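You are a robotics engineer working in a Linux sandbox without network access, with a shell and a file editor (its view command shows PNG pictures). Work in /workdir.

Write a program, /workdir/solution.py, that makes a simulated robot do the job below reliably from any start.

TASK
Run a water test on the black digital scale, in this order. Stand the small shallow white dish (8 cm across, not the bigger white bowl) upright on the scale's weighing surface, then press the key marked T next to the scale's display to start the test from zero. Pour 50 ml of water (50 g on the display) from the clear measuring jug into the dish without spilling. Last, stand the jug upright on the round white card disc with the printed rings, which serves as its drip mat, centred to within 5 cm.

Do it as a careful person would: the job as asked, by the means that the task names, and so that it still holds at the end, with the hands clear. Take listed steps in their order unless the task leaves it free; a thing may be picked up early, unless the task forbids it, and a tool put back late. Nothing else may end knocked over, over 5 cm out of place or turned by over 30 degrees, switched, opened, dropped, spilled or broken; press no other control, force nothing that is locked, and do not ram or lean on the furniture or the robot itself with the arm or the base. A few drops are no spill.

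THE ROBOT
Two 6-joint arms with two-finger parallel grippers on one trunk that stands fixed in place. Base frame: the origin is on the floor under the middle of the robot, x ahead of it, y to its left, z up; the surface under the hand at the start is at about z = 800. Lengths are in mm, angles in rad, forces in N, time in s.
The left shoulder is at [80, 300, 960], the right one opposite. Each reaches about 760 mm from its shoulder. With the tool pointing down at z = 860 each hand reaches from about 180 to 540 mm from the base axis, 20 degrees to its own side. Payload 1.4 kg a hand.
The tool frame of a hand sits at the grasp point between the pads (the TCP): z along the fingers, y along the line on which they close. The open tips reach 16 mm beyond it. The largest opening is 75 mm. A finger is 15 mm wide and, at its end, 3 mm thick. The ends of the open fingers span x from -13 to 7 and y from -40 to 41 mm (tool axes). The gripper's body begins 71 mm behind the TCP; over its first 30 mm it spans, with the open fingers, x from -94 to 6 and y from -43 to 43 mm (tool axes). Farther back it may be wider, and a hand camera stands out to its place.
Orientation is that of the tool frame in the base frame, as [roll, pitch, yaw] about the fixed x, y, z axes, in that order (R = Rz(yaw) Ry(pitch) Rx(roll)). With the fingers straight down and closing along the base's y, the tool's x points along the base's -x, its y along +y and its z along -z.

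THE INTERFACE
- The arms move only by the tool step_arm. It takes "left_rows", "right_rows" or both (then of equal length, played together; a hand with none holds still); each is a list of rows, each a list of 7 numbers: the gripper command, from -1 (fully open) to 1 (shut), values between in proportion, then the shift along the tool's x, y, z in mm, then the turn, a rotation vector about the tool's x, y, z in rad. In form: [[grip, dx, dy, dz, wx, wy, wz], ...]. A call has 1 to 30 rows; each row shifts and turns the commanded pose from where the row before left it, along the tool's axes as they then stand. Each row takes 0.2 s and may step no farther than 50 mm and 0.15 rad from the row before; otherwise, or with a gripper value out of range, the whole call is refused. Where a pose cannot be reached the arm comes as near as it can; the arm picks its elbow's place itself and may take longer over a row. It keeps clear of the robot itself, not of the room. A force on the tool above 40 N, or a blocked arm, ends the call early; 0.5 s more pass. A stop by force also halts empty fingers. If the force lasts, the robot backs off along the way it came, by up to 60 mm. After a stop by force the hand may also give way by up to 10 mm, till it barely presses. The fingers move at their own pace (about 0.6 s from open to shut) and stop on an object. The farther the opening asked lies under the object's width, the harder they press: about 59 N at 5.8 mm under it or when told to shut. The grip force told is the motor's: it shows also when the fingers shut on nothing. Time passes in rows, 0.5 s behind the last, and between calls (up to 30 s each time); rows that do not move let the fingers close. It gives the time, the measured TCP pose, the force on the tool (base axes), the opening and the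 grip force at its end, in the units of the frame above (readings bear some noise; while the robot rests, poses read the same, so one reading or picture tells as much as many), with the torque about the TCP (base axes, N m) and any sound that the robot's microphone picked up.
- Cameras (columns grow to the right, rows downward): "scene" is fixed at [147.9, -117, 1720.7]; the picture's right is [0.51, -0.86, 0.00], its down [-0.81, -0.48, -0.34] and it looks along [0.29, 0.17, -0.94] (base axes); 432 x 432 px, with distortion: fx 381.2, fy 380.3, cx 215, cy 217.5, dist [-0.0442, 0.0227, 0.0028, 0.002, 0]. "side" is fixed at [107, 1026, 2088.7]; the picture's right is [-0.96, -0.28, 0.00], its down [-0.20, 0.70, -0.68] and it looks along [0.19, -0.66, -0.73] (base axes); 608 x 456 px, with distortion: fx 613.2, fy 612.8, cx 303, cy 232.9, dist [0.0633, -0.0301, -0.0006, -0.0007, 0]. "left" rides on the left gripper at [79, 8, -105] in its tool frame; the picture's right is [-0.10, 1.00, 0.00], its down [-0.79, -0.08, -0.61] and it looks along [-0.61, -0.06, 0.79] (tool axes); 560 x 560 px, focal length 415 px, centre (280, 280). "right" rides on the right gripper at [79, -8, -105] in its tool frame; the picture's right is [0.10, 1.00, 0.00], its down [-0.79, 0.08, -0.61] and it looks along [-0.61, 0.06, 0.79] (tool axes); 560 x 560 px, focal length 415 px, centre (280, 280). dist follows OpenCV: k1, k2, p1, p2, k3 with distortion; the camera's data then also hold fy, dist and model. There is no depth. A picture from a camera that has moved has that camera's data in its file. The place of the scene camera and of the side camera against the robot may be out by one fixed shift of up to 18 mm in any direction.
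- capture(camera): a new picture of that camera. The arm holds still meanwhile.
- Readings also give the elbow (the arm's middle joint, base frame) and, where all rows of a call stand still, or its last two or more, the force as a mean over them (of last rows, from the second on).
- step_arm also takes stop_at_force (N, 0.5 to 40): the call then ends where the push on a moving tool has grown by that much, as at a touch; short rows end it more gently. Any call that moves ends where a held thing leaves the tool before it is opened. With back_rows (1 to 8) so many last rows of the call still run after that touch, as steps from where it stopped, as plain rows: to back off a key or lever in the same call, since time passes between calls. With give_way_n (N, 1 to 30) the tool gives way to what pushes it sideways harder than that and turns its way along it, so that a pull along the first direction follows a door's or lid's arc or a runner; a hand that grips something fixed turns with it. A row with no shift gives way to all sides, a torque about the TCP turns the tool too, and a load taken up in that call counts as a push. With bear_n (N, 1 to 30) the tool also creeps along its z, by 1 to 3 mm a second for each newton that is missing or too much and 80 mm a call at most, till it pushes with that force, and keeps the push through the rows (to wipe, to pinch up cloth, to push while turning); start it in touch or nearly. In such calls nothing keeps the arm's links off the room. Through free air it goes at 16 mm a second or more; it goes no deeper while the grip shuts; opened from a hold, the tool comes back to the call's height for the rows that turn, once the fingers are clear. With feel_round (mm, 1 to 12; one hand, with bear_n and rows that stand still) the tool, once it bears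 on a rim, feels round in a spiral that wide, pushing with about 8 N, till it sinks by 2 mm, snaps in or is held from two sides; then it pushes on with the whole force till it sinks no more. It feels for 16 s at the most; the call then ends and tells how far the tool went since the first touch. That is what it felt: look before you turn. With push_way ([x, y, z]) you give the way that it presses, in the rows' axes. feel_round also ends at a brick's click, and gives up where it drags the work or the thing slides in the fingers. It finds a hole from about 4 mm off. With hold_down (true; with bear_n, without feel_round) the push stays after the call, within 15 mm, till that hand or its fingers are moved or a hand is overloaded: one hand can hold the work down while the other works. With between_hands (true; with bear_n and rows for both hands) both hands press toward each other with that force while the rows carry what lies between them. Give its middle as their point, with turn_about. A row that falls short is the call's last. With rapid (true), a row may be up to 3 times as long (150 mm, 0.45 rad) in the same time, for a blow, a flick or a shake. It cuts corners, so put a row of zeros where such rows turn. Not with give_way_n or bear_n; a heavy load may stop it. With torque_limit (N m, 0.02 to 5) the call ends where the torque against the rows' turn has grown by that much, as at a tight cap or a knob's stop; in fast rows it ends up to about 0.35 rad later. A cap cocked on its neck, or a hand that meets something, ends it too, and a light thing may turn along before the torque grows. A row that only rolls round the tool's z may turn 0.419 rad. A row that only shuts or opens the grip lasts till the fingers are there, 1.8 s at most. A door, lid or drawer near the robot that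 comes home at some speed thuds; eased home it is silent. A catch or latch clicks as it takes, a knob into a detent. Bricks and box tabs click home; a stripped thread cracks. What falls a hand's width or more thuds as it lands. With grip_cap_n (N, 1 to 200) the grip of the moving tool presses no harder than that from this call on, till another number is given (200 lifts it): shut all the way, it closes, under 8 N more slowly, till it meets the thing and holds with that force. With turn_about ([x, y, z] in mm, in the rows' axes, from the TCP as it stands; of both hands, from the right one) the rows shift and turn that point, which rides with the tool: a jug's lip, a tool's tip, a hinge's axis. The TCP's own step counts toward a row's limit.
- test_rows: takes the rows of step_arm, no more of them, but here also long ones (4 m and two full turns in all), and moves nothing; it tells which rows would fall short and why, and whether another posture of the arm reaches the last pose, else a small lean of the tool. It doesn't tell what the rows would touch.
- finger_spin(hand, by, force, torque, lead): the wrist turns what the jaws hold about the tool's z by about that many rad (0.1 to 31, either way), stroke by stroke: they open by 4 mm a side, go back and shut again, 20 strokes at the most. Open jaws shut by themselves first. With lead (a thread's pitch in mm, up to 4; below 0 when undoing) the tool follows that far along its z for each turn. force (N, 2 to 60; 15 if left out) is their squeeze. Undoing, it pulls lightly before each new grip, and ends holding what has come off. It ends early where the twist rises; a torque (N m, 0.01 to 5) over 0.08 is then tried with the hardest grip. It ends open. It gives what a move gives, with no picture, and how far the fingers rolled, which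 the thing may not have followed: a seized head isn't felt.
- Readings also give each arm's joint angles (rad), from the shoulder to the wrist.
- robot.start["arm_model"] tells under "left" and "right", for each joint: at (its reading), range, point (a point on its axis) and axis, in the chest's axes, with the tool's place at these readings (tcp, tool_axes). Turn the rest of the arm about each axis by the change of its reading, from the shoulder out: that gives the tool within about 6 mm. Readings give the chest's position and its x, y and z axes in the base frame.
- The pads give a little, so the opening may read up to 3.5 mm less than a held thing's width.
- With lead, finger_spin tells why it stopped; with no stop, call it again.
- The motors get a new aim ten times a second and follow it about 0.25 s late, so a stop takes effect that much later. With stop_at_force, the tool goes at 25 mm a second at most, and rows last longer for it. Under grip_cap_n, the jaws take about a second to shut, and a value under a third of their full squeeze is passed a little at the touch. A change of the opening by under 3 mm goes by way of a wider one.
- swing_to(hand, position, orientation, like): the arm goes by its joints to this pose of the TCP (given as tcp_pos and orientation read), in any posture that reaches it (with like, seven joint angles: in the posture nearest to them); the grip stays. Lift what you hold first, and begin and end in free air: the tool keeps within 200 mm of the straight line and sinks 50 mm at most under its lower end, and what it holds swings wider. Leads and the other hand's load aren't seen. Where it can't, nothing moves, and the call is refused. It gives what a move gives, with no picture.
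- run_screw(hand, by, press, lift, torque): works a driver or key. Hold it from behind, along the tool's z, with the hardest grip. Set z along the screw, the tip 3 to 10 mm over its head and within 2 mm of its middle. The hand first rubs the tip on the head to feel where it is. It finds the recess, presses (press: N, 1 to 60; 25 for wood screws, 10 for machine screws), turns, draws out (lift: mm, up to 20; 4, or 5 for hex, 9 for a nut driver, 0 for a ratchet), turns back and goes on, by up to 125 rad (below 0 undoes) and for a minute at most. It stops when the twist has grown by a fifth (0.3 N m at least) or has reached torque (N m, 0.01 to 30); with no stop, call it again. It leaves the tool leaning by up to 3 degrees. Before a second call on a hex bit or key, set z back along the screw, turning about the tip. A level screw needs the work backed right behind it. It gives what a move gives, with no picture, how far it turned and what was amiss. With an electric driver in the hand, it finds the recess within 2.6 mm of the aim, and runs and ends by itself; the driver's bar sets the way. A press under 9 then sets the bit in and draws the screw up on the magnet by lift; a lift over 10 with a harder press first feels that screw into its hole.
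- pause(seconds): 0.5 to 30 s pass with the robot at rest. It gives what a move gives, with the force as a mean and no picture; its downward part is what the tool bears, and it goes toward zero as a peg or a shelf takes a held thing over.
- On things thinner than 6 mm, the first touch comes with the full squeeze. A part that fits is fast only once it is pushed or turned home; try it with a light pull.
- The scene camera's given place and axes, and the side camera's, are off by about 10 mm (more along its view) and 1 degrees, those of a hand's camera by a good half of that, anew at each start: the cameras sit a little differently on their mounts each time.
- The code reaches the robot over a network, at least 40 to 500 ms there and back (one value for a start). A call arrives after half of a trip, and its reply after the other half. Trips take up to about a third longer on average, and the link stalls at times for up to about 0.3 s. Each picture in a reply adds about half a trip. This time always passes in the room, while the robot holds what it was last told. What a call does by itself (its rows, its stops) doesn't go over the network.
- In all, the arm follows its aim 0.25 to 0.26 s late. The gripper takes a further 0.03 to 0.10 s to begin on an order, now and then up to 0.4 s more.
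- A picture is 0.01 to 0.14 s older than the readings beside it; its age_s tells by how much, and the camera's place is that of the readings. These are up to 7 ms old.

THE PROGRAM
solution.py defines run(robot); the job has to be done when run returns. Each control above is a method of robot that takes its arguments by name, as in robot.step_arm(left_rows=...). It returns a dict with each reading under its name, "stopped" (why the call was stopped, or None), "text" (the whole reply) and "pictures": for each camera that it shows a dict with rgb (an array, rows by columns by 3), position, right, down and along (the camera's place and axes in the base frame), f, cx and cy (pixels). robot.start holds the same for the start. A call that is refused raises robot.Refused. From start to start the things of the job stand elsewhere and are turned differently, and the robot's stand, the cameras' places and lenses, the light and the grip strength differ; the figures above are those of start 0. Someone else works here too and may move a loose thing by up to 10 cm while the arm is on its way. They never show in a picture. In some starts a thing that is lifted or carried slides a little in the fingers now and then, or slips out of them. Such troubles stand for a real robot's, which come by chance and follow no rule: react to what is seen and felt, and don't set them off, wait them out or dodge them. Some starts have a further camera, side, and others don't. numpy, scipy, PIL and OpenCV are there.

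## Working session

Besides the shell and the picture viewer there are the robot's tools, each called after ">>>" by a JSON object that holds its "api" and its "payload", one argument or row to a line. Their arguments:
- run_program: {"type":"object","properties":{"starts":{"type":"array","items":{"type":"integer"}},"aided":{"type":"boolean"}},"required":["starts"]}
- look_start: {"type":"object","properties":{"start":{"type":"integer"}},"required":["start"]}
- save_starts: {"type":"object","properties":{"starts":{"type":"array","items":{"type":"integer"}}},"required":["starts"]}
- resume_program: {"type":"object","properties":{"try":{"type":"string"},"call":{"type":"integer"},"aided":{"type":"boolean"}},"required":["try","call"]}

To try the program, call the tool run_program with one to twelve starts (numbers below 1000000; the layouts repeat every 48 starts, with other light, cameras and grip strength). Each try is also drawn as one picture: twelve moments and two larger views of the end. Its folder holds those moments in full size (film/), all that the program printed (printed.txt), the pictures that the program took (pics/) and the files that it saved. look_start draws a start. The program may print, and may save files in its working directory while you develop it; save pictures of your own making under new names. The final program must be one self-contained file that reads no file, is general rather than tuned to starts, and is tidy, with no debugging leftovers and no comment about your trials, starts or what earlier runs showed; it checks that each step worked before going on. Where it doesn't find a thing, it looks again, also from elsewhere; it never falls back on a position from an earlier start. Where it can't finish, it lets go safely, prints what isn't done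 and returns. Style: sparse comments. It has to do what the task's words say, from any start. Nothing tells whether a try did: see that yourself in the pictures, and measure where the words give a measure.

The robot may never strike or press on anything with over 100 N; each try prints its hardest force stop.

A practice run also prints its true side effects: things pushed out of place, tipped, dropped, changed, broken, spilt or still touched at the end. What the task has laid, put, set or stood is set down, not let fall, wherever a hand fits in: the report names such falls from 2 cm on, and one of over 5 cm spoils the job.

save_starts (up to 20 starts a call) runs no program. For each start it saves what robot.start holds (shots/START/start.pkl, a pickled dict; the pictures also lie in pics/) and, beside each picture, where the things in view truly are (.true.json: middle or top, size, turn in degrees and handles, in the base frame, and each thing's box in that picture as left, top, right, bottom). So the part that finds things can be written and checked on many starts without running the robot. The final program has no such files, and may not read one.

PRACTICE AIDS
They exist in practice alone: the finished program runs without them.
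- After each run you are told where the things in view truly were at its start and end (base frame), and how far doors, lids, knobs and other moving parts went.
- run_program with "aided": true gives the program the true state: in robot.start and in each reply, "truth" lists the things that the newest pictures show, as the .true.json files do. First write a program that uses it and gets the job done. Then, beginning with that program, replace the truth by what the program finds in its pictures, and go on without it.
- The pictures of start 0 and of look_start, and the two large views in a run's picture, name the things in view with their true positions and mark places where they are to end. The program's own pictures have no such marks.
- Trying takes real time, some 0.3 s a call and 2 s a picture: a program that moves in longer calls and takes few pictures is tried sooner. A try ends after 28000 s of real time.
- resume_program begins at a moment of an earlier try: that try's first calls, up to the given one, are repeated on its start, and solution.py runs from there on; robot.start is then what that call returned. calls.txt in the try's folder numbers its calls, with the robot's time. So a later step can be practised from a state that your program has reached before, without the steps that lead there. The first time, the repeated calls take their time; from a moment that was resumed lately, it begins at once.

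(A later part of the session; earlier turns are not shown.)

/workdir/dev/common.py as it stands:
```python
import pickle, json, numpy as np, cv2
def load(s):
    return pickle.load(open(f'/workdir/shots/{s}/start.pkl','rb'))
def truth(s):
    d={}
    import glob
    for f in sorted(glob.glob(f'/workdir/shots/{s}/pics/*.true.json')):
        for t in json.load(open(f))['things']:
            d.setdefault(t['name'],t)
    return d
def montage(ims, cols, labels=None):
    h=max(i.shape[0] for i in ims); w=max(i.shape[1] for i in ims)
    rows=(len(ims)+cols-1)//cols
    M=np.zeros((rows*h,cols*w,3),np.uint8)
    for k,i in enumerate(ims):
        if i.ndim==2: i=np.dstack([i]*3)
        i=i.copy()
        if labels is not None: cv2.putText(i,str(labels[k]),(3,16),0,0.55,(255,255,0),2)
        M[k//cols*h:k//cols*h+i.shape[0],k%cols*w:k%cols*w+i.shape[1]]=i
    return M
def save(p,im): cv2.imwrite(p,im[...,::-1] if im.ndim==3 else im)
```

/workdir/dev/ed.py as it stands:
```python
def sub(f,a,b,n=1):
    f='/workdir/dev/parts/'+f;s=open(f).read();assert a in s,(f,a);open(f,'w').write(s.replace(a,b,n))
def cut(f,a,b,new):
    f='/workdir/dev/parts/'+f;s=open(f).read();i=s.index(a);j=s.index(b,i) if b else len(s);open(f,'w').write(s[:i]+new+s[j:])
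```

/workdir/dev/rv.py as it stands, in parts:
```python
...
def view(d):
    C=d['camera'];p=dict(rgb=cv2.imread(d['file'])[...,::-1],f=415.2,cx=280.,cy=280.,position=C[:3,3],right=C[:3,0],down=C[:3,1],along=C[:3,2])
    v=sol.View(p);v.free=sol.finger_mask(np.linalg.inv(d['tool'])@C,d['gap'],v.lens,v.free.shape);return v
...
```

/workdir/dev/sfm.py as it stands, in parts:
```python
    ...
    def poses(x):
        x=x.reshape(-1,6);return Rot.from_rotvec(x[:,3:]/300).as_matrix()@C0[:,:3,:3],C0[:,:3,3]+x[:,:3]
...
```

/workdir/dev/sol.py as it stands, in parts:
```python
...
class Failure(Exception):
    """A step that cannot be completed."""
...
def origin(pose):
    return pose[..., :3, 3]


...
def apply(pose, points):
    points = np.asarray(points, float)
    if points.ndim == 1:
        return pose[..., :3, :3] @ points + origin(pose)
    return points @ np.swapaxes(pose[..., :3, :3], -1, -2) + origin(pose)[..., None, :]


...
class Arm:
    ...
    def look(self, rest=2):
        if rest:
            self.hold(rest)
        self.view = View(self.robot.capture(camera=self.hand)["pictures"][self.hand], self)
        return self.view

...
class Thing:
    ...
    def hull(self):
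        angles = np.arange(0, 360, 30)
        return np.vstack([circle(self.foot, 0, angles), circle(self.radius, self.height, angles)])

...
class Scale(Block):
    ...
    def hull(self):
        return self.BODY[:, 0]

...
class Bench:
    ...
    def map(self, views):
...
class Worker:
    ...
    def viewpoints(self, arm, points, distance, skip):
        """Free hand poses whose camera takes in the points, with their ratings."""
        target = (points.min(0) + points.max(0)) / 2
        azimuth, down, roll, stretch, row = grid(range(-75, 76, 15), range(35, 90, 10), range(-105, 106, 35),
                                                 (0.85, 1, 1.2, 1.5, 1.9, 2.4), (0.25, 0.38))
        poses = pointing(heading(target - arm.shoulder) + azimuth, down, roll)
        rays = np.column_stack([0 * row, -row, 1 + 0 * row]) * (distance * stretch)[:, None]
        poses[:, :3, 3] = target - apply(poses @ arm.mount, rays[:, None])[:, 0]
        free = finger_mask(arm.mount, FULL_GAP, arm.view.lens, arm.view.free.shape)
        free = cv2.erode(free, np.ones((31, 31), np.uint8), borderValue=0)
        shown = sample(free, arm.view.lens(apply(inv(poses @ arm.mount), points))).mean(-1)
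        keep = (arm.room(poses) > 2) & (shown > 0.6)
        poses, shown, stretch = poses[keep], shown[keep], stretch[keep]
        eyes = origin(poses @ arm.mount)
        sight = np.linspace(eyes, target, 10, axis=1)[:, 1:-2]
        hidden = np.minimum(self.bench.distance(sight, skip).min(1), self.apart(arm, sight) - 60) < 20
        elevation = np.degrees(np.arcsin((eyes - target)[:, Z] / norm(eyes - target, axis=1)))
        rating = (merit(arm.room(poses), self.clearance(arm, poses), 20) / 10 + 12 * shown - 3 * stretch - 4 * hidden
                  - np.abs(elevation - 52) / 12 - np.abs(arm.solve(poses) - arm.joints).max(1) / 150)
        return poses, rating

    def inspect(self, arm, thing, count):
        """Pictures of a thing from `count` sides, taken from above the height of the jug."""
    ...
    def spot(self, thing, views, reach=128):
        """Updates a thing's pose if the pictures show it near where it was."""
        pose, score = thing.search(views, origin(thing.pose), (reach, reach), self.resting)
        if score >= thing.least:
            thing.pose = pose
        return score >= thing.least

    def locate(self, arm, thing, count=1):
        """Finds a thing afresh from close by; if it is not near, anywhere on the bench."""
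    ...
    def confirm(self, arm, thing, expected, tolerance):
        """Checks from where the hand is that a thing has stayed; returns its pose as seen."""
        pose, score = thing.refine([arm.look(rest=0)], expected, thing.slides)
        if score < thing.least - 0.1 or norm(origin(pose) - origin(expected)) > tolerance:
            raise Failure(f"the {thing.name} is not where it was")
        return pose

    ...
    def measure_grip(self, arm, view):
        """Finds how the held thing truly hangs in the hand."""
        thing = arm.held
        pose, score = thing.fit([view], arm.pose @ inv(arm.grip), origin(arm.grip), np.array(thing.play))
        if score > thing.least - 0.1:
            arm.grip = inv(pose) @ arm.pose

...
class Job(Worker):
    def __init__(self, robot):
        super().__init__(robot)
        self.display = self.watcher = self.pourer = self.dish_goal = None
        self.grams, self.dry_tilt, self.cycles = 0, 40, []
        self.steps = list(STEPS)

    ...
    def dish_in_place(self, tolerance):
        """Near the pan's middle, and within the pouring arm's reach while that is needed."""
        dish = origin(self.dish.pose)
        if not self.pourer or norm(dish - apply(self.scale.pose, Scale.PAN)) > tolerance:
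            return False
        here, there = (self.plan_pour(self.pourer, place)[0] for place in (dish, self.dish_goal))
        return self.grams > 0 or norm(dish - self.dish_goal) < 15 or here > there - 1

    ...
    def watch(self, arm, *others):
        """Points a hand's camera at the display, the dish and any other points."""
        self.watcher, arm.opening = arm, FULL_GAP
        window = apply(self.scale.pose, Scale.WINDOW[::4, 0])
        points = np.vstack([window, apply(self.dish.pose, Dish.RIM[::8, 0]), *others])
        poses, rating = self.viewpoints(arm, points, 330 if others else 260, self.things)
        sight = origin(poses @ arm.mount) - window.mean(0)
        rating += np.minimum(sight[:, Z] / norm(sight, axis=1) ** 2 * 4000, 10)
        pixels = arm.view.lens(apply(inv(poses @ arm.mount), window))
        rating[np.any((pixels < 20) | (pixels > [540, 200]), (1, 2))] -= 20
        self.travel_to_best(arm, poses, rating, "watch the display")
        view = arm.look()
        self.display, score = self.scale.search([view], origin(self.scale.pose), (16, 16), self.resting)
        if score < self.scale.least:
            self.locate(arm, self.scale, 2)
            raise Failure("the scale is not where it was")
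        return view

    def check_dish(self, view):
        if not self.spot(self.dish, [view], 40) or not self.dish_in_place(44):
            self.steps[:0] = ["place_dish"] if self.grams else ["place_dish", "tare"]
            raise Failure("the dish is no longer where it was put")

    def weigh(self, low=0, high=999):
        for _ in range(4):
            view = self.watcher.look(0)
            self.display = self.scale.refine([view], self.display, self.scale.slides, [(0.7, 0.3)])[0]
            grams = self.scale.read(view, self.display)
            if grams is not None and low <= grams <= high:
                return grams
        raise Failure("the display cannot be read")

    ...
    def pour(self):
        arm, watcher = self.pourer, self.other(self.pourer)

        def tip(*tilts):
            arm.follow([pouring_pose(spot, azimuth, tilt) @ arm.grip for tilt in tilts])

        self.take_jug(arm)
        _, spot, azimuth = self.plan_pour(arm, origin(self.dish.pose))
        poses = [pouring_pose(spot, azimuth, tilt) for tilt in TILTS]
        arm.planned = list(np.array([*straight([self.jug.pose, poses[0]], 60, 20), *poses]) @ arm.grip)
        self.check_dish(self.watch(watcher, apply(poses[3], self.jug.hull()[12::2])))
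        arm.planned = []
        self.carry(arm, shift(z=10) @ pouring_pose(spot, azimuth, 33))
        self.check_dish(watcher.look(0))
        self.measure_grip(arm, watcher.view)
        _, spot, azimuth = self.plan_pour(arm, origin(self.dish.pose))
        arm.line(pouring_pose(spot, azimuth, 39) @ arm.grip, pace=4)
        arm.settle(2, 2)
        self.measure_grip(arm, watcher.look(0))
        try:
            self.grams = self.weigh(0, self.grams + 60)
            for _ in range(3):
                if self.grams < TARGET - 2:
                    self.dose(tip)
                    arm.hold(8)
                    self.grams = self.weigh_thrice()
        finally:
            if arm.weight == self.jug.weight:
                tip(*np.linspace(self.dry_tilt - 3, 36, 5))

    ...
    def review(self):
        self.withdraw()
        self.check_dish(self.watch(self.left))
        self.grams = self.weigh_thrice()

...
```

```bash
cd /workdir; python3 - <<'E'
import sys; sys.path.insert(0,'dev')
from ed import *
sub('g_job.py','''        """Points a hand's camera at the display, the dish and any other points."""''','''        """Points a hand's camera at the display, the dish and any other points; checks that both have stayed."""''',1)
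cut('g_job.py','''        if score < self.scale.least:
            self.locate(arm, self.scale, 2)''','    def weigh(self','''        if score < self.scale.least:
            self.spot(self.scale, self.inspect(arm, self.scale, 3))
            self.back_to_dish("the display is hidden or has moved")
        self.check_dish(view)

    def check_dish(self, view):
        if not self.spot(self.dish, [view], 40) or not self.dish_in_place(44):
            self.back_to_dish("the dish is no longer where it was put")

    def back_to_dish(self, reason):
        again = ["place_dish"] if self.grams else ["place_dish", "tare"]
        self.steps = again + [step for step in self.steps if step not in again]
        raise Failure(reason)

''')
sub('g_job.py','''        self.check_dish(self.watch(watcher, apply(poses[3], self.jug.hull()[12::2])))''','''        self.watch(watcher, apply(poses[3], self.jug.hull()[12::2]))''',1)
sub('g_job.py','''        self.measure_grip(arm, watcher.look(0))
        try:''','''        self.confirm(watcher, self.dish, self.dish.pose, 8)
        self.measure_grip(arm, watcher.view)
        try:''',1)
sub('g_job.py','''        self.check_dish(self.watch(self.left))''','''        self.watch(self.left)''',1)
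E
sh dev/build.sh; grep -n "def watch" -A34 dev/sol.py; cat dev/mock.py
```

```text
1306:    def watch(self, arm, *others):
1307-        """Points a hand's camera at the display, the dish and any other points; checks that both have stayed."""
1308-        self.watcher, arm.opening = arm, FULL_GAP
1309-        window = apply(self.scale.pose, Scale.WINDOW[::4, 0])
1310-        points = np.vstack([window, apply(self.dish.pose, Dish.RIM[::8, 0]), *others])
1311-        poses, rating = self.viewpoints(arm, points, 330 if others else 260, self.things)
1312-        sight = origin(poses @ arm.mount) - window.mean(0)
1313-        rating += np.minimum(sight[:, Z] / norm(sight, axis=1) ** 2 * 4000, 10)
1314-        pixels = arm.view.lens(apply(inv(poses @ arm.mount), window))
1315-        rating[np.any((pixels < 20) | (pixels > [540, 200]), (1, 2))] -= 20
1316-        self.travel_to_best(arm, poses, rating, "watch the display")
1317-        view = arm.look()
1318-        self.display, score = self.scale.search([view], origin(self.scale.pose), (16, 16), self.resting)
1319-        if score < self.scale.least:
1320-            self.spot(self.scale, self.inspect(arm, self.scale, 3))
1321-            self.back_to_dish("the display is hidden or has moved")
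1322-        self.check_dish(view)
1323-
1324-    def check_dish(self, view):
1325-        if not self.spot(self.dish, [view], 40) or not self.dish_in_place(44):
1326-            self.back_to_dish("the dish is no longer where it was put")
1327-
1328-    def back_to_dish(self, reason):
1329-        again = ["place_dish"] if self.grams else ["place_dish", "tare"]
1330-        self.steps = again + [step for step in self.steps if step not in again]
1331-        raise Failure(reason)
1332-
1333-    def weigh(self, low=0, high=999):
1334-        for _ in range(4):
1335-            view = self.watcher.look(0)
1336-            self.display = self.scale.refine([view], self.display, self.scale.slides, [(0.7, 0.3)])[0]
1337-            grams = self.scale.read(view, self.display)
1338-            if grams is not None and low <= grams <= high:
1339-                return grams
1340-        raise Failure("the display cannot be read")
"ideal robot + perfect vision: checks planning on all layouts"
import sys,time,traceback,numpy as np,sol,sv
from sol import *
from common import truth,load
np.set_printoptions(suppress=True,precision=1,linewidth=170)
class Mock:
    class Refused(Exception): pass
    def __init__(s,n,moves={}):
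        s.start=load(n);s.r=dict(s.start);s.T=truth(n);s.job=None;s.t=0;s.worst={};s.calls=0;s.pics=0;s.tag=''
        s.P={k:sv.truepose(s.T,k) for k in('dish','disc','scale','jug')}
        for k,d in moves.items(): s.P[k]=shift(*d)@s.P[k]
        s.cmd={};c=s.T['kitchen scale pan']['top'];s.T['gift box lid']=dict(centre=[c[0]-13,c[1]+215,824],yaw=-86,size=[82,82,15],foot_top_z=[816,831]);s.T.pop('gift box',0)
        for h in SIDE:
            P=shift(*s.r[h+'_tcp_pos']);P[:3,:3]=Rotation.from_euler('xyz',s.r[h+'_orientation']).as_matrix();s.cmd[h]=P
        s.grams=0;s.shifts=0;s.rec=[]
    def note(s,k,v):
        if v<s.worst.get(k,(1e9,))[0]: s.worst[k]=(round(float(v)),s.tag)
    def step_arm(s,left_rows=None,right_rows=None,**kw):
        h='left' if left_rows else 'right';arm=s.job.arms[h];ps=[];s.calls+=1
        for r in left_rows or right_rows:
            assert norm(r[1:4])<=50 and norm(r[4:])<=.15
            s.cmd[h]=s.cmd[h]@twist(np.r_[r[1:4],np.degrees(r[4:])]);s.t+=.2
            k=int(np.argmin([norm(c-s.cmd[h]) for c,p in s.rec]));ps.append(s.rec[k][1])
        s.t+=.9;ps=np.array(ps);s.note('room',arm.room(ps).min());s.note('aim',arm.room(arm.aim))
        if arm.held: s.note('lag',-norm(origin(s.cmd[h])-origin(ps[-1])))
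        if arm.held is s.job.jug and len(ps)>1: s.note('v',-norm(np.diff(origin(ps),axis=0),axis=1).max());s.note('z',-apply(ps@inv(arm.grip),s.job.jug.hull())[...,2].min(1).max()+800)
        c,rad=arm.spheres(ps);s.note('table',(c[...,2]-800-rad).min())
        s.note('trunk',(trunk_distance(c)-rad).min());s.note('arms',s.job.apart(arm,arm.skeleton(ps)).min())
        for n,t in s.T.items():
            if n in('spray bottle','bead bowl','gift box lid','steel bench block'):
                l=apply(inv(shift(*t['centre'][:2],800)@turn(Z,t['yaw'])),c)
                o=norm(l[...,:2],axis=-1)-60 if n=='bead bowl' else prism(*np.moveaxis(np.abs(l[...,:2])-np.array(t['size'][:2])/2,-1,0))
                s.note('clutter',(prism(o,c[...,2]-t['foot_top_z'][1])-rad).min())
                if arm.held:
                    hp=apply(ps@inv(arm.grip),arm.held.hull());l=apply(inv(shift(*t['centre'][:2],800)@turn(Z,t['yaw'])),hp)
                    o=norm(l[...,:2],axis=-1)-60 if n=='bead bowl' else prism(*np.moveaxis(np.abs(l[...,:2])-np.array(t['size'][:2])/2,-1,0))
                    s.note('heldclut',prism(o,hp[...,2]-t['foot_top_z'][1]).min())
        for t in s.job.things:
            if t.pose is None: continue
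            if arm.held is t:
                s.P[t.name]=arm.aim@inv(arm.grip)
                for u in s.job.things:
                    if u is not t and u.name!='disc' and t.name=='jug': s.note('jug',u.distance(apply(ps@inv(arm.grip),t.hull())).min())
            elif s.tag not in('grasp','release','tare') and t.name!='disc': s.note('things',(t.distance(c)-rad).min())
        P=ps[-1];s.r=dict(s.r);s.r.update({h+'_tcp_pos':P[:3,3],h+'_orientation':Rotation.from_matrix(P[:3,:3]).as_euler('xyz'),h+'_finger_gap':max(arm.opening,10 if arm.held else 0),'stopped':None,'clock':s.t,'text':'click'})
        if s.tag=='dose': s.grams+=10
        return s.r
    def capture(s,camera):
        s.pics+=1;return {'pictures':{camera:s.start['pictures'][camera]}}
sol.FLEX*=0;sol.FRICTION*=0;sol.BACKLASH*=0
_c=Arm.command
def command(a,p,w):
    c=_c(a,p,w);M.rec=M.rec[-150:]+[(c,p)];return c
Arm.command=command
M=None
def tagged(name):
    f=getattr(Job,name)
    def g(self,*a,**k):
        old=M.tag;M.tag=name;M.shifts+=name=='shift_jug'
        try: return f(self,*a,**k)
        finally: M.tag=old
    setattr(Job,name,g)
for n in('prepare','travel','travel_to_best','grasp','release','tare','pour','carry','set_down','dose','shift_jug'): tagged(n)
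def standing(t):
    if t.name is None: c=M.T['kitchen scale pan']['top'];return shift(c[0]-13,c[1]+215,800)@turn(Z,4)
    P=M.P[t.name];return shift(*P[:2,3],818 if t.name=='dish' and P[2,3]>812 else 800)@turn(Z,heading(P[:3,0]))
Thing.search=lambda t,*a:(standing(t),.9)
Thing.refine=lambda t,v,p,*a:(p,.9)
Thing.fit=lambda t,v,p,*a:(p,.9)
Scale.read=lambda *a:min(M.grams,50)
Calibration.__init__=Calibration.fit=lambda *a:None;sol.fingertip_pixels=lambda v:0
def fakebare(view,pts):
    b=pts[...,0]>M.T['kitchen scale pan']['top'][0]-340
    for n,t in M.T.items():
        if 'size' in t and 'centre' in t and n not in('measuring jug','dip dish','braiding disc','gift box lid'): b&=norm(pts[...,:2]-t['centre'][:2],axis=-1)>max(t['size'][:2])/2
    return b&(pts[...,0]<M.T['kitchen scale pan']['top'][0]+200)
sol.bare_wood=fakebare
init=Job.__init__
def init2(self,r): init(self,r);r.job=self
Job.__init__=init2
def go(n,moves={}):
    global M
    M=Mock(n,moves);t=time.time()
    import io,contextlib;o=io.StringIO()
    try:
        with contextlib.redirect_stdout(o): run(M)
    except Exception: traceback.print_exc()
    print(n,o.getvalue().replace('the display shows 50 g\n','').strip()[:150].replace('\n','|'),M.job.pourer and M.job.pourer.hand[0],'sh',M.shifts,'t',round(M.t),'cpu',round(time.time()-t),'dish',(M.P['dish'][:2,3]-M.T['kitchen scale pan']['top'][:2]).round(),'off',round(norm((M.P['jug']-M.P['disc'])[:2,3])),' '.join(f'{k}:{v[0]}{v[1][:3]}' for k,v in M.worst.items()))
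if __name__=='__main__':
    for n in map(int,sys.argv[1:]): go(n)
```

```bash
cd /workdir; python3 - <<'E'
import sys; sys.path.insert(0,'dev')
from ed import *
sub('g_job.py','''        sight = origin(poses @ arm.mount) - window.mean(0)
        rating += np.minimum(sight[:, Z] / norm(sight, axis=1) ** 2 * 4000, 10)
''','''        eyes = origin(poses @ arm.mount)
        sight = eyes - window.mean(0)
        rating += np.minimum(sight[:, Z] / norm(sight, axis=1) ** 2 * 4000, 10)
        for eye in self.poor_eyes:
            rating -= 2 * (norm(eyes - eye, axis=1) < 60)
''',1)
sub('g_job.py','''self.back_to_dish("the display is hidden or has moved")''','''self.back_to_dish(view, "the display is hidden or has moved")''',1)
sub('g_job.py','''self.back_to_dish("the dish is no longer where it was put")''','''self.back_to_dish(view, "the dish is no longer where it was put")''',1)
sub('g_job.py','''    def back_to_dish(self, reason):
''','''    def back_to_dish(self, view, reason):
        self.poor_eyes.append(origin(view.camera))
''',1)
sub('g_job.py','''        raise Failure("the display cannot be read")''','''        self.poor_eyes.append(origin(view.camera))
        raise Failure("the display cannot be read")''',1)
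sub('g_job.py','''        self.grams, self.dry_tilt, self.cycles = 0, 40, []
''','''        self.grams, self.dry_tilt, self.cycles, self.poor_eyes = 0, 40, [], []
''',1)
E
sh dev/build.sh; cd dev; time python3 mock.py 804 44 41 42 43 45; grep -n "def dose" -B3 -A5 sol.py | head -20
```

```text
804 done r sh 0 t 310 cpu 5 dish [0. 0.] off 4 room:-2rel aim:-2rel table:4gra trunk:9gra arms:179pou clutter:13pre things:6car lag:-44car heldclut:20car v:-13car z:-41car jug:16car
44 done r sh 1 t 360 cpu 6 dish [-0.  0.] off 4 room:3rel aim:4 table:4gra trunk:55tra arms:173pou clutter:-10pre things:4car lag:-44car heldclut:33car v:-15car z:-41car jug:14car
41 done r sh 2 t 401 cpu 7 dish [0. 0.] off 4 room:5 aim:5 table:4gra trunk:38 arms:189pou clutter:55car things:6car lag:-44car heldclut:18car v:-14car z:-41car jug:17car
42 done r sh 1 t 357 cpu 6 dish [-6. -6.] off 4 room:4pre aim:4pre table:4gra trunk:52tra arms:183tra clutter:67car things:6car lag:-44car heldclut:32car v:-16car z:-41car jug:21car
43 done r sh 1 t 350 cpu 6 dish [0. 0.] off 4 room:5 aim:5 table:4gra trunk:28gra arms:189pou clutter:70car things:6car lag:-44car heldclut:20car v:-12car z:-41car jug:17car
45 done r sh 1 t 346 cpu 5 dish [-6. -6.] off 4 room:5 aim:5 table:4gra trunk:22gra arms:183tra clutter:58car things:6car lag:-44car heldclut:22car v:-12car z:-41car jug:21car
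1457-            if arm.weight == self.jug.weight:
1458-                tip(*np.linspace(self.dry_tilt - 3, 36, 5))
1459-
1460:    def dose(self, tip):
1461-        """Keeps a steady stream going, since a trickle scatters, and tips the jug back in time."""
1462-        arm, tilt, start = self.pourer, self.dry_tilt, self.grams
1463-        pace = 1.0 if start < 25 else 0.5
1464-        tip(tilt - 2, tilt - 1, tilt)
1465-        while self.grams < start + 2:
real	0m35.857s
user	0m37.975s
sys	0m0.225s
```

```bash
cd /workdir; cp dev/sol.py solution.py; cp dev/sol.py dev/good_062.py; python3 -m pyflakes solution.py 2>&1 | head; awk 'length>120' solution.py | wc -l
```

```text
python3.13: No module named pyflakes
0
```

>>> {"api": "run_program", "payload": {
  "starts": [4121,4122,4123,4125]
}}

```text
start 4121: the program ran to its end; ended at 434 s after 242 calls; force stops 0; side effects: none; picture: runs/062_start4121/film.png
truly, at the start (base frame, mm): dip dish middle [385.0, 265.0, 815.0], turned 160.0 degrees; kitchen scale pan top [608.0, 90.0, 818.0], turned -90.0 degrees; kitchen scale tare button middle [504.0, 35.0, 819.0], slid to -0.0 (shut 0.0, open 2.0); measuring jug middle [500.0, -152.0, 872.0], turned 88.0 degrees; braiding disc middle [640.0, -197.0, 801.0], turned -175.0 degrees; gift box lid middle [595.0, 305.0, 824.0], turned -86.0 degrees; gift box middle [595.0, 305.0, 815.0], turned -86.0 degrees; spray bottle middle [355.0, 575.0, 935.0], turned -180.0 degrees; silver bangle middle [595.0, 480.0, 804.0], turned -90.0 degrees; sponge middle [465.0, 575.0, 816.0]; kitchen scale middle [590.0, 90.0, 809.0], turned -90.0 degrees; resin pendant middle [663.0, 423.0, 803.0], turned -30.0 degrees; copper wire reel middle [690.0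, 335.0, 810.0], turned -90.0 degrees; silver ring middle [665.0, 480.0, 803.0], turned -90.0 degrees; bead bowl middle [745.0, -360.0, 826.0], turned -90.0 degrees; leather tag middle [712.0, -474.0, 801.0], turned -96.0 degrees
truly, at the end (base frame, mm): dip dish middle [605.0, 92.0, 833.0], turned 141.0 degrees; kitchen scale pan top [608.0, 90.0, 818.0], turned -90.0 degrees; kitchen scale tare button middle [504.0, 35.0, 819.0], slid to -0.0 (shut 0.0, open 2.0); measuring jug middle [631.0, -209.0, 874.0], turned -108.0 degrees; braiding disc middle [640.0, -197.0, 801.0], turned -175.0 degrees; spray bottle middle [355.0, 575.0, 935.0], turned -180.0 degrees
truly, parts that move: kitchen scale tare button slides from 0 (shut) to 2 (open) mm: -0 at the start, -0 to 1.1 on the way, -0 at the end; green bag zip turns from 0 (shut) to 80 (open) degrees: -0 at the start, -0 to -0 on the way, -0 at the end; tweezer leg turns from 0 (shut) to 8 (open) degrees: -0 at the start, -0 to -0 on the way, -0 at the end; dark bracelet last link turns from 0 (shut) to 100 (open) degrees: -0 at the start, -0 to -0 on the way, -0 at the end; eye pin bag zip turns from 0 (shut) to 80 (open) degrees: -0 at the start, -0 to -0 on the way, -0 at the end; amber bracelet first link turns from 0 (shut) to 100 (open) degrees: -0 at the start, -0 to -0 on the way, -0 at the end; amber bracelet second link turns from 0 (shut) to 100 (open) degrees: -0 at the start, -0 to -0 on the way, -0 at the end; head pin bag zip turns from 0 (shut) to 80 (open) degrees: -0 at the start, -0 to -0 on the way, -0 at the end
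the display shows 51 g
done

start 4122: the program ran to its end; ended at 384 s after 215 calls; force stops 0; side effects: none; picture: runs/062_start4122/film.png
truly, at the start (base frame, mm): dip dish middle [364.0, 234.0, 815.0], turned -68.0 degrees; kitchen scale pan top [608.0, 140.0, 818.0], turned -90.0 degrees; kitchen scale tare button middle [504.0, 85.0, 819.0], slid to -0.0 (shut 0.0, open 2.0); measuring jug middle [487.0, -167.0, 872.0], turned 78.0 degrees; braiding disc middle [589.0, -197.0, 801.0], turned 91.0 degrees; gift box lid middle [595.0, 355.0, 824.0], turned -86.0 degrees; gift box middle [595.0, 355.0, 815.0], turned -86.0 degrees; kitchen scale middle [590.0, 140.0, 809.0], turned -90.0 degrees; copper wire reel middle [690.0, 385.0, 810.0], turned -90.0 degrees; silver bangle middle [595.0, 530.0, 804.0], turned -90.0 degrees; resin pendant middle [663.0, 473.0, 803.0], turned -30.0 degrees; spray bottle middle [355.0, 625.0, 935.0], turned -180.0 degrees; sponge middle [465.0, 625.0, 816.0]; steel bench block middle [595.0, -470.0, 810.0], turned -85.0 degrees; chasing hammer middle [323.0, -697.0, 812.0], turned 88.0 degrees; silver ring middle [665.0, 530.0, 803.0], turned -90.0 degrees
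truly, at the end (base frame, mm): dip dish middle [597.0, 131.0, 833.0], turned -77.0 degrees; kitchen scale pan top [608.0, 140.0, 818.0], turned -90.0 degrees; kitchen scale tare button middle [504.0, 85.0, 819.0], slid to -0.0 (shut 0.0, open 2.0); measuring jug middle [587.0, -202.0, 874.0], turned -107.0 degrees; braiding disc middle [589.0, -197.0, 801.0], turned 91.0 degrees; spray bottle middle [355.0, 625.0, 935.0], turned -180.0 degrees
truly, parts that move: kitchen scale tare button slides from 0 (shut) to 2 (open) mm: -0 at the start, -0 to 2 on the way, -0 at the end; tweezer leg turns from 0 (shut) to 8 (open) degrees: -0 at the start, -0 to -0 on the way, -0 at the end; eye pin bag zip turns from 0 (shut) to 80 (open) degrees: -0 at the start, -0 to -0 on the way, -0 at the end; green bag zip turns from 0 (shut) to 80 (open) degrees: -0 at the start, -0 to -0 on the way, -0 at the end; dark bracelet last link turns from 0 (shut) to 100 (open) degrees: -0 at the start, -0 to -0 on the way, -0 at the end; head pin bag zip turns from 0 (shut) to 80 (open) degrees: -0 at the start, -0 to -0 on the way, -0 at the end; amber bracelet first link turns from 0 (shut) to 100 (open) degrees: -0 at the start, -0 to -0 on the way, -0 at the end; amber bracelet second link turns from 0 (shut) to 100 (open) degrees: -0 at the start, -0 to -0 on the way, -0 at the end
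the display shows 50 g
done

start 4123: the program ran to its end; ended at 415 s after 213 calls; force stops 0; side effects: none; picture: runs/062_start4123/film.png
truly, at the start (base frame, mm): dip dish middle [495.0, 268.0, 815.0], turned -1.0 degrees; kitchen scale pan top [608.0, 90.0, 818.0], turned -90.0 degrees; kitchen scale tare button middle [504.0, 35.0, 819.0], slid to -0.0 (shut 0.0, open 2.0); measuring jug middle [357.0, -175.0, 872.0], turned -171.0 degrees; braiding disc middle [546.0, -165.0, 801.0], turned 142.0 degrees; gift box lid middle [595.0, 305.0, 824.0], turned -86.0 degrees; gift box middle [595.0, 305.0, 815.0], turned -86.0 degrees; spray bottle middle [355.0, 575.0, 935.0], turned -180.0 degrees; silver bangle middle [595.0, 480.0, 804.0], turned -90.0 degrees; sponge middle [465.0, 575.0, 816.0]; kitchen scale middle [590.0, 90.0, 809.0], turned -90.0 degrees; steel bench block middle [595.0, -520.0, 810.0], turned -85.0 degrees; resin pendant middle [663.0, 423.0, 803.0], turned -30.0 degrees; copper wire reel middle [690.0, 335.0, 810.0], turned -90.0 degrees; silver ring middle [665.0, 480.0, 803.0], turned -90.0 degrees; bead bowl middle [745.0, -360.0, 826.0], turned -90.0 degrees
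truly, at the end (base frame, mm): dip dish middle [610.0, 90.0, 833.0], turned -16.0 degrees; kitchen scale pan top [608.0, 90.0, 818.0], turned -90.0 degrees; kitchen scale tare button middle [504.0, 35.0, 819.0], slid to -0.0 (shut 0.0, open 2.0); measuring jug middle [540.0, -173.0, 874.0], turned -103.0 degrees; braiding disc middle [546.0, -165.0, 801.0], turned 142.0 degrees; spray bottle middle [355.0, 575.0, 935.0], turned -180.0 degrees
truly, parts that move: kitchen scale tare button slides from 0 (shut) to 2 (open) mm: -0 at the start, -0 to 1.1 on the way, -0 at the end; spray bottle trigger turns from 0 (shut) to 20 (open) degrees: -0 at the start, -0 to -0 on the way, -0 at the end; tweezer leg turns from 0 (shut) to 8 (open) degrees: -0 at the start, -0 to -0 on the way, -0 at the end; eye pin bag zip turns from 0 (shut) to 80 (open) degrees: -0 at the start, -0 to -0 on the way, -0 at the end; dark bracelet last link turns from 0 (shut) to 100 (open) degrees: -0 at the start, -0 to -0 on the way, -0 at the end; earring hook turns from 0 (shut) to 80 (open) degrees: 0 at the start, 0 to 0 on the way, 0 at the end; amber bracelet first link turns from 0 (shut) to 100 (open) degrees: -0 at the start, -0 to -0 on the way, -0 at the end; green bag zip turns from 0 (shut) to 80 (open) degrees: -0 at the start, -0 to -0 on the way, -0 at the end
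the display shows 50 g
done

start 4125: the program ran to its end; ended at 432 s after 238 calls; force stops 0; side effects: none; picture: runs/062_start4125/film.png
truly, at the start (base frame, mm): dip dish middle [423.0, 290.0, 815.0], turned -4.0 degrees; kitchen scale pan top [608.0, 140.0, 818.0], turned -90.0 degrees; kitchen scale tare button middle [504.0, 85.0, 819.0], slid to -0.0 (shut 0.0, open 2.0); measuring jug middle [347.0, -139.0, 872.0], turned -157.0 degrees; braiding disc middle [561.0, -131.0, 801.0], turned 106.0 degrees; gift box lid middle [595.0, 355.0, 824.0], turned -86.0 degrees; gift box middle [595.0, 355.0, 815.0], turned -86.0 degrees; kitchen scale middle [590.0, 140.0, 809.0], turned -90.0 degrees; steel bench block middle [595.0, -470.0, 810.0], turned -85.0 degrees; silver bangle middle [595.0, 530.0, 804.0], turned -90.0 degrees; copper wire reel middle [690.0, 385.0, 810.0], turned -90.0 degrees; resin pendant middle [663.0, 473.0, 803.0], turned -30.0 degrees; spray bottle middle [355.0, 625.0, 935.0], turned -180.0 degrees; copper blank middle [665.0, -475.0, 801.0], turned -90.0 degrees; sponge middle [465.0, 625.0, 816.0]; rubber stamp middle [590.0, -580.0, 839.0], turned -10.0 degrees
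truly, at the end (base frame, mm): dip dish middle [603.0, 141.0, 833.0], turned -27.0 degrees; kitchen scale pan top [608.0, 140.0, 818.0], turned -90.0 degrees; kitchen scale tare button middle [504.0, 85.0, 819.0], slid to -0.0 (shut 0.0, open 2.0); measuring jug middle [557.0, -139.0, 874.0], turned -100.0 degrees; braiding disc middle [561.0, -131.0, 801.0], turned 106.0 degrees; spray bottle trigger middle [392.0, 625.0, 1025.0], turned to -0.0 degrees (shut 0.0, open 20.0); spray bottle middle [355.0, 625.0, 935.0], turned -180.0 degrees
truly, parts that move: kitchen scale tare button slides from 0 (shut) to 2 (open) mm: -0 at the start, -0 to 1.5 on the way, -0 at the end; spray bottle trigger turns from 0 (shut) to 20 (open) degrees: -0 at the start, -0 to -0 on the way, -0 at the end; tweezer leg turns from 0 (shut) to 8 (open) degrees: -0 at the start, -0 to -0 on the way, -0 at the end; eye pin bag zip turns from 0 (shut) to 80 (open) degrees: -0 at the start, -0 to -0 on the way, -0 at the end; amber bracelet first link turns from 0 (shut) to 100 (open) degrees: -0 at the start, -0 to -0 on the way, -0 at the end; amber bracelet second link turns from 0 (shut) to 100 (open) degrees: -0 at the start, -0 to -0 on the way, -0 at the end; dark bracelet last link turns from 0 (shut) to 100 (open) degrees: -0 at the start, -0 to -0 on the way, -0 at the end; green bag zip turns from 0 (shut) to 80 (open) degrees: -0 at the start, -0 to -0 on the way, -0 at the end
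the jug is not where it was
the jug is not where it was
the display shows 50 g
done
```

```bash
cd /workdir; cat > dev/final.py <<'E'
import sys,glob; sys.path.insert(0,'/workdir/dev')
from common import *
top=[];low=[];L=[]
for run in sys.argv[1:]:
  for d in sorted(glob.glob(f'/workdir/runs/{run}*')):
    fs=sorted((f for f in glob.glob(d+'/pics/*_left.png')),key=lambda f:int(f.split('/')[-1].split('_')[0]))
    top.append(cv2.resize(cv2.imread(fs[-1])[...,::-1],(360,360),interpolation=cv2.INTER_AREA))
    im=cv2.imread(sorted(glob.glob(d+'/film/*.png'))[-1])[...,::-1]
    k=360/im.shape[1]; low.append(cv2.resize(im,None,fx=k,fy=k,interpolation=cv2.INTER_AREA)); L.append(d.split('start')[-1])
save('/tmp/m.png',montage(top+low,len(top),L+L))
E
python3 dev/final.py 062
```

```text
(no output)
```

View /tmp/m.png

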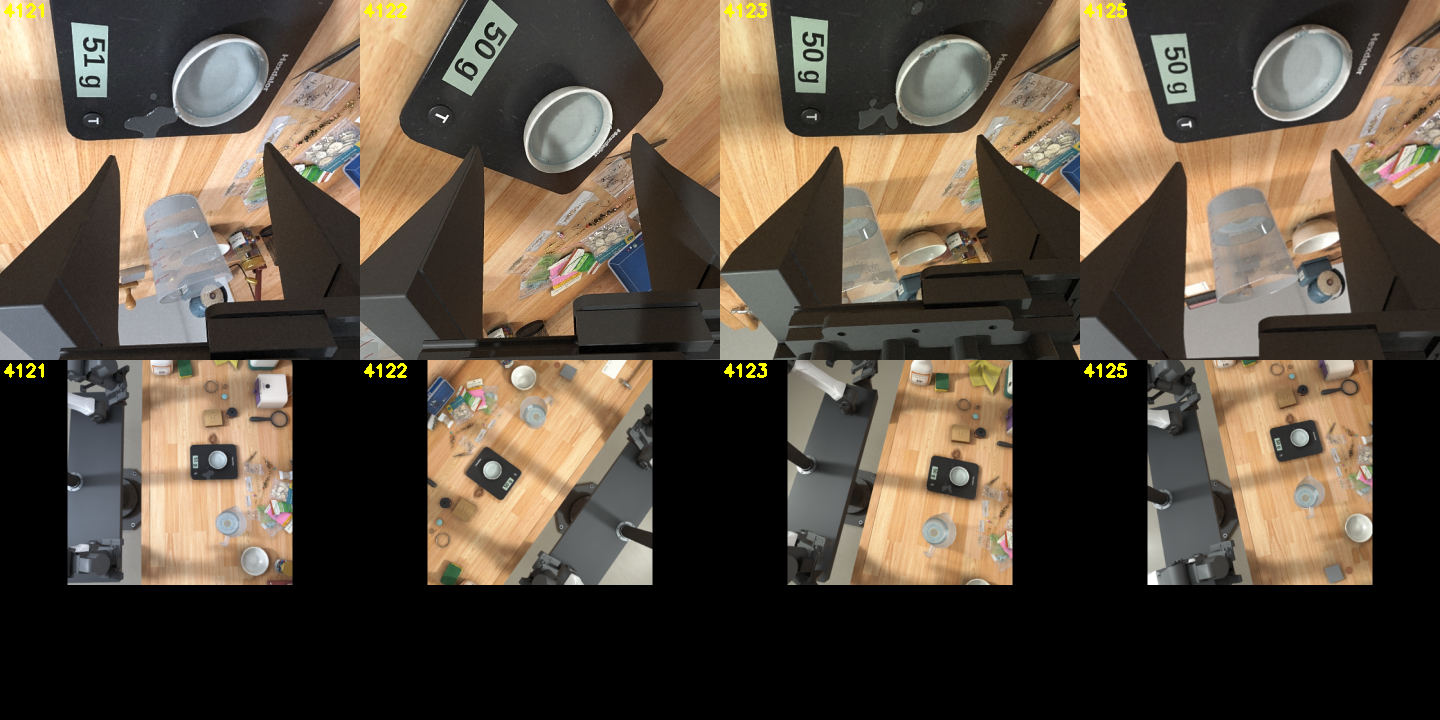

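```bash
cd /workdir; cat > dev/pourpics.py <<'E'
import sys,glob; sys.path.insert(0,'/workdir/dev')
from common import *
d=glob.glob(f'/workdir/runs/{sys.argv[1]}')[0]
fs=sorted(glob.glob(d+'/pics/*.png'),key=lambda f:int(f.split('/')[-1].split('_')[0]))
if len(sys.argv)==2:
    print(' '.join(f.split('/')[-1][:5] for f in fs))
else:
    x0,y0,x1,y1=map(int,sys.argv[2].split(','))
    ns=sys.argv[3].split(',')
    fs=[f for f in fs if f.split('/')[-1][:3] in ns]
    ims=[cv2.resize(cv2.imread(f)[y0:y1,x0:x1,::-1],None,fx=280/(x1-x0),fy=280/(x1-x0),interpolation=cv2.INTER_CUBIC) for f in fs]
    save('/tmp/m.png',montage(ims,6,[f.split('/')[-1][:5] for f in fs]))
E
python3 dev/pourpics.py 062_start4121;python3 dev/pourpics.py 062_start4123
```

```text
000_s 000_l 000_r 000_s 009_l 013_l 017_l 020_l 024_l 028_l 031_l 036_r 040_r 044_r 047_r 051_r 055_r 058_r 061_s 065_l 067_l 070_l 072_l 074_l 085_l 093_l 096_l 108_l 109_l 110_l 111_l 116_r 119_r 124_l 125_l 127_l 130_l 132_l 134_l 150_r 153_r 158_l 159_l 161_l 163_l 165_l 168_l 179_r 183_r 187_l 188_l 190_l 192_l 195_l 197_l 203_l 206_l 208_l 209_l 212_l 214_l 216_l 218_l 220_l 222_l 224_l 226_l 229_l 231_l 233_l 235_l 237_l 238_l 239_l 241_l 242_l 243_l 245_l 246_l 247_l 249_l 250_l 251_l 255_l 256_l 257_l 266_r 269_r 273_l 274_l 275_l 276_l
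000_s 000_l 000_r 000_s 009_l 013_l 017_l 020_l 024_l 028_l 032_l 037_r 041_r 044_r 048_r 052_r 056_r 060_r 062_s 066_l 068_l 071_l 073_l 075_l 087_l 094_l 098_l 110_l 111_l 112_l 114_l 119_r 122_r 127_l 128_l 130_l 132_l 135_l 137_l 150_r 153_r 158_l 159_l 161_l 163_l 165_l 167_l 174_l 177_l 180_l 181_l 184_l 186_l 188_l 190_l 192_l 195_l 197_l 199_l 201_l 203_l 205_l 207_l 208_l 209_l 211_l 212_l 214_l 216_l 217_l 218_l 219_l 220_l 223_l 224_l 225_l 234_r 238_r 242_l 243_l 244_l 245_l
```

```bash
cd /workdir; python3 dev/pourpics.py 062_start4121 60,0,500,440 203,206,208,212,220,226,229,231,233,235,237,238,239,241,242,243,245,246,247,249,250,251,255,257; sed -n '176,232p' runs/062_start4121/calls.txt | tr '\n' ';'
```

```text
176 349.2 s capture;177 350.1 s capture;178 351.7 s step_arm;179 352.8 s step_arm;180 353.1 s capture;181 354.4 s step_arm;182 354.7 s capture;183 356.0 s step_arm;184 356.3 s capture;185 357.6 s step_arm;186 357.9 s capture;187 359.2 s step_arm;188 359.5 s capture;189 360.8 s step_arm;190 361.1 s capture;191 362.4 s step_arm;192 362.8 s capture;193 364.0 s step_arm;194 364.4 s capture;195 365.7 s step_arm;196 366.0 s capture;197 367.3 s step_arm;198 367.6 s capture;199 368.9 s step_arm;200 369.2 s capture;201 370.5 s step_arm;202 370.9 s capture;203 372.1 s step_arm;204 372.5 s capture;205 373.0 s capture;206 373.6 s capture;207 374.8 s step_arm;208 375.2 s capture;209 375.7 s capture;210 376.3 s capture;211 377.6 s step_arm;212 377.9 s capture;213 378.5 s capture;214 379.0 s capture;215 380.3 s step_arm;216 380.6 s capture;217 381.2 s capture;218 381.7 s capture;219 383.3 s step_arm;220 385.7 s step_arm;221 386.1 s capture;222 386.6 s capture;223 387.2 s capture;224 389.2 s step_arm;225 393.3 s step_arm;226 400.4 s step_arm;227 402.5 s step_arm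;228 406.0 s step_arm;229 408.9 s step_arm;230 410.2 s step_arm;231 410.5 s capture;232 413.1 s step_arm;
```

View /tmp/m.png

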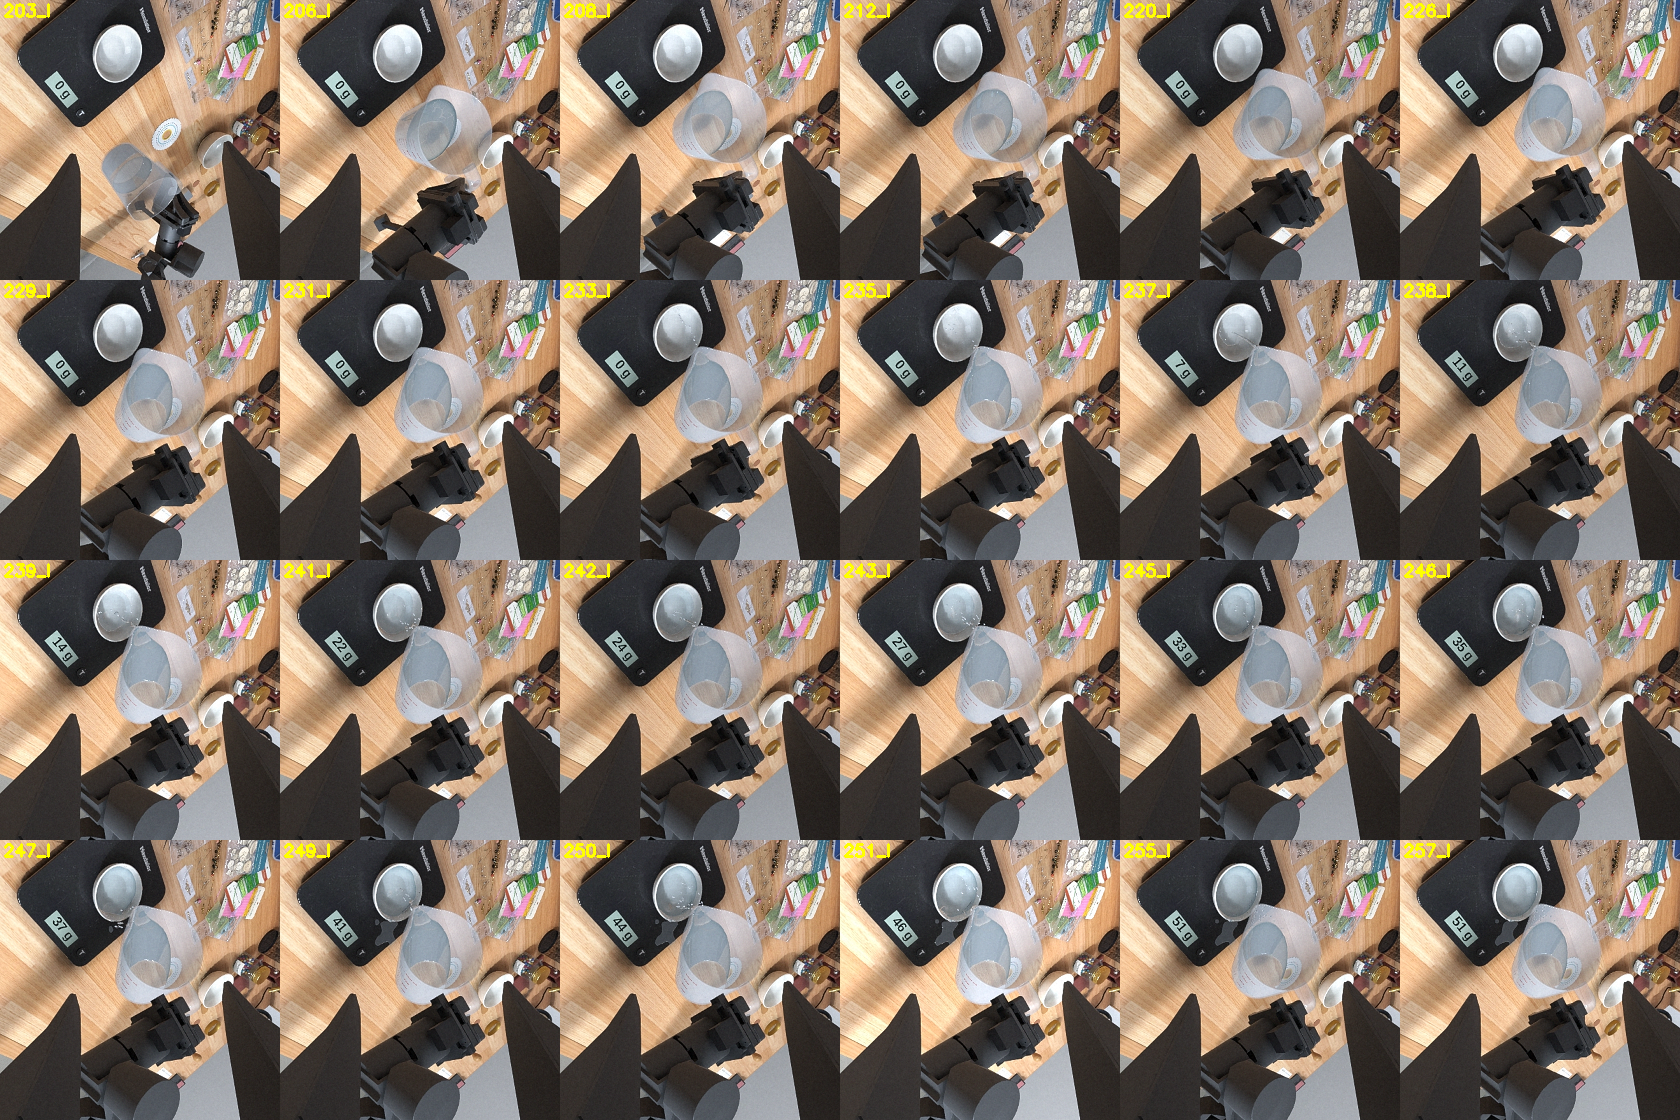

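```bash
cd /workdir; python3 - <<'E'
import sys,glob; sys.path.insert(0,'/workdir/dev')
from common import *
ims=[];L=[]
for run,box,ns in (('062_start4121',(170,20,330,200),'237 243 245 246 247 249 250 251'),('062_start4123',(150,10,350,235),'207 209 212 214 216 217 218 219')):
    for n in ns.split():
        f=glob.glob(f'runs/{run}/pics/{n}_left.png')[0]
        x0,y0,x1,y1=box
        ims.append(cv2.resize(cv2.imread(f)[y0:y1,x0:x1,::-1],(400,450),interpolation=cv2.INTER_CUBIC));L.append(n)
save('/tmp/m.png',montage(ims,4,L))
ims=[];L=[]
for d in sorted(glob.glob('runs/04[6-9]_*')+glob.glob('runs/05[0156]_*')+glob.glob('runs/061_*')):
    fs=sorted((f for f in glob.glob(d+'/pics/*_left.png')),key=lambda f:int(f.split('/')[-1].split('_')[0]))
    ims.append(cv2.resize(cv2.imread(fs[-1])[0:330,60:500,::-1],(240,180),interpolation=cv2.INTER_AREA));L.append(d[5:8]+':'+d.split('start')[-1])
save('/tmp/m2.png',montage(ims,7,L))
E
```

```text
(no output)
```

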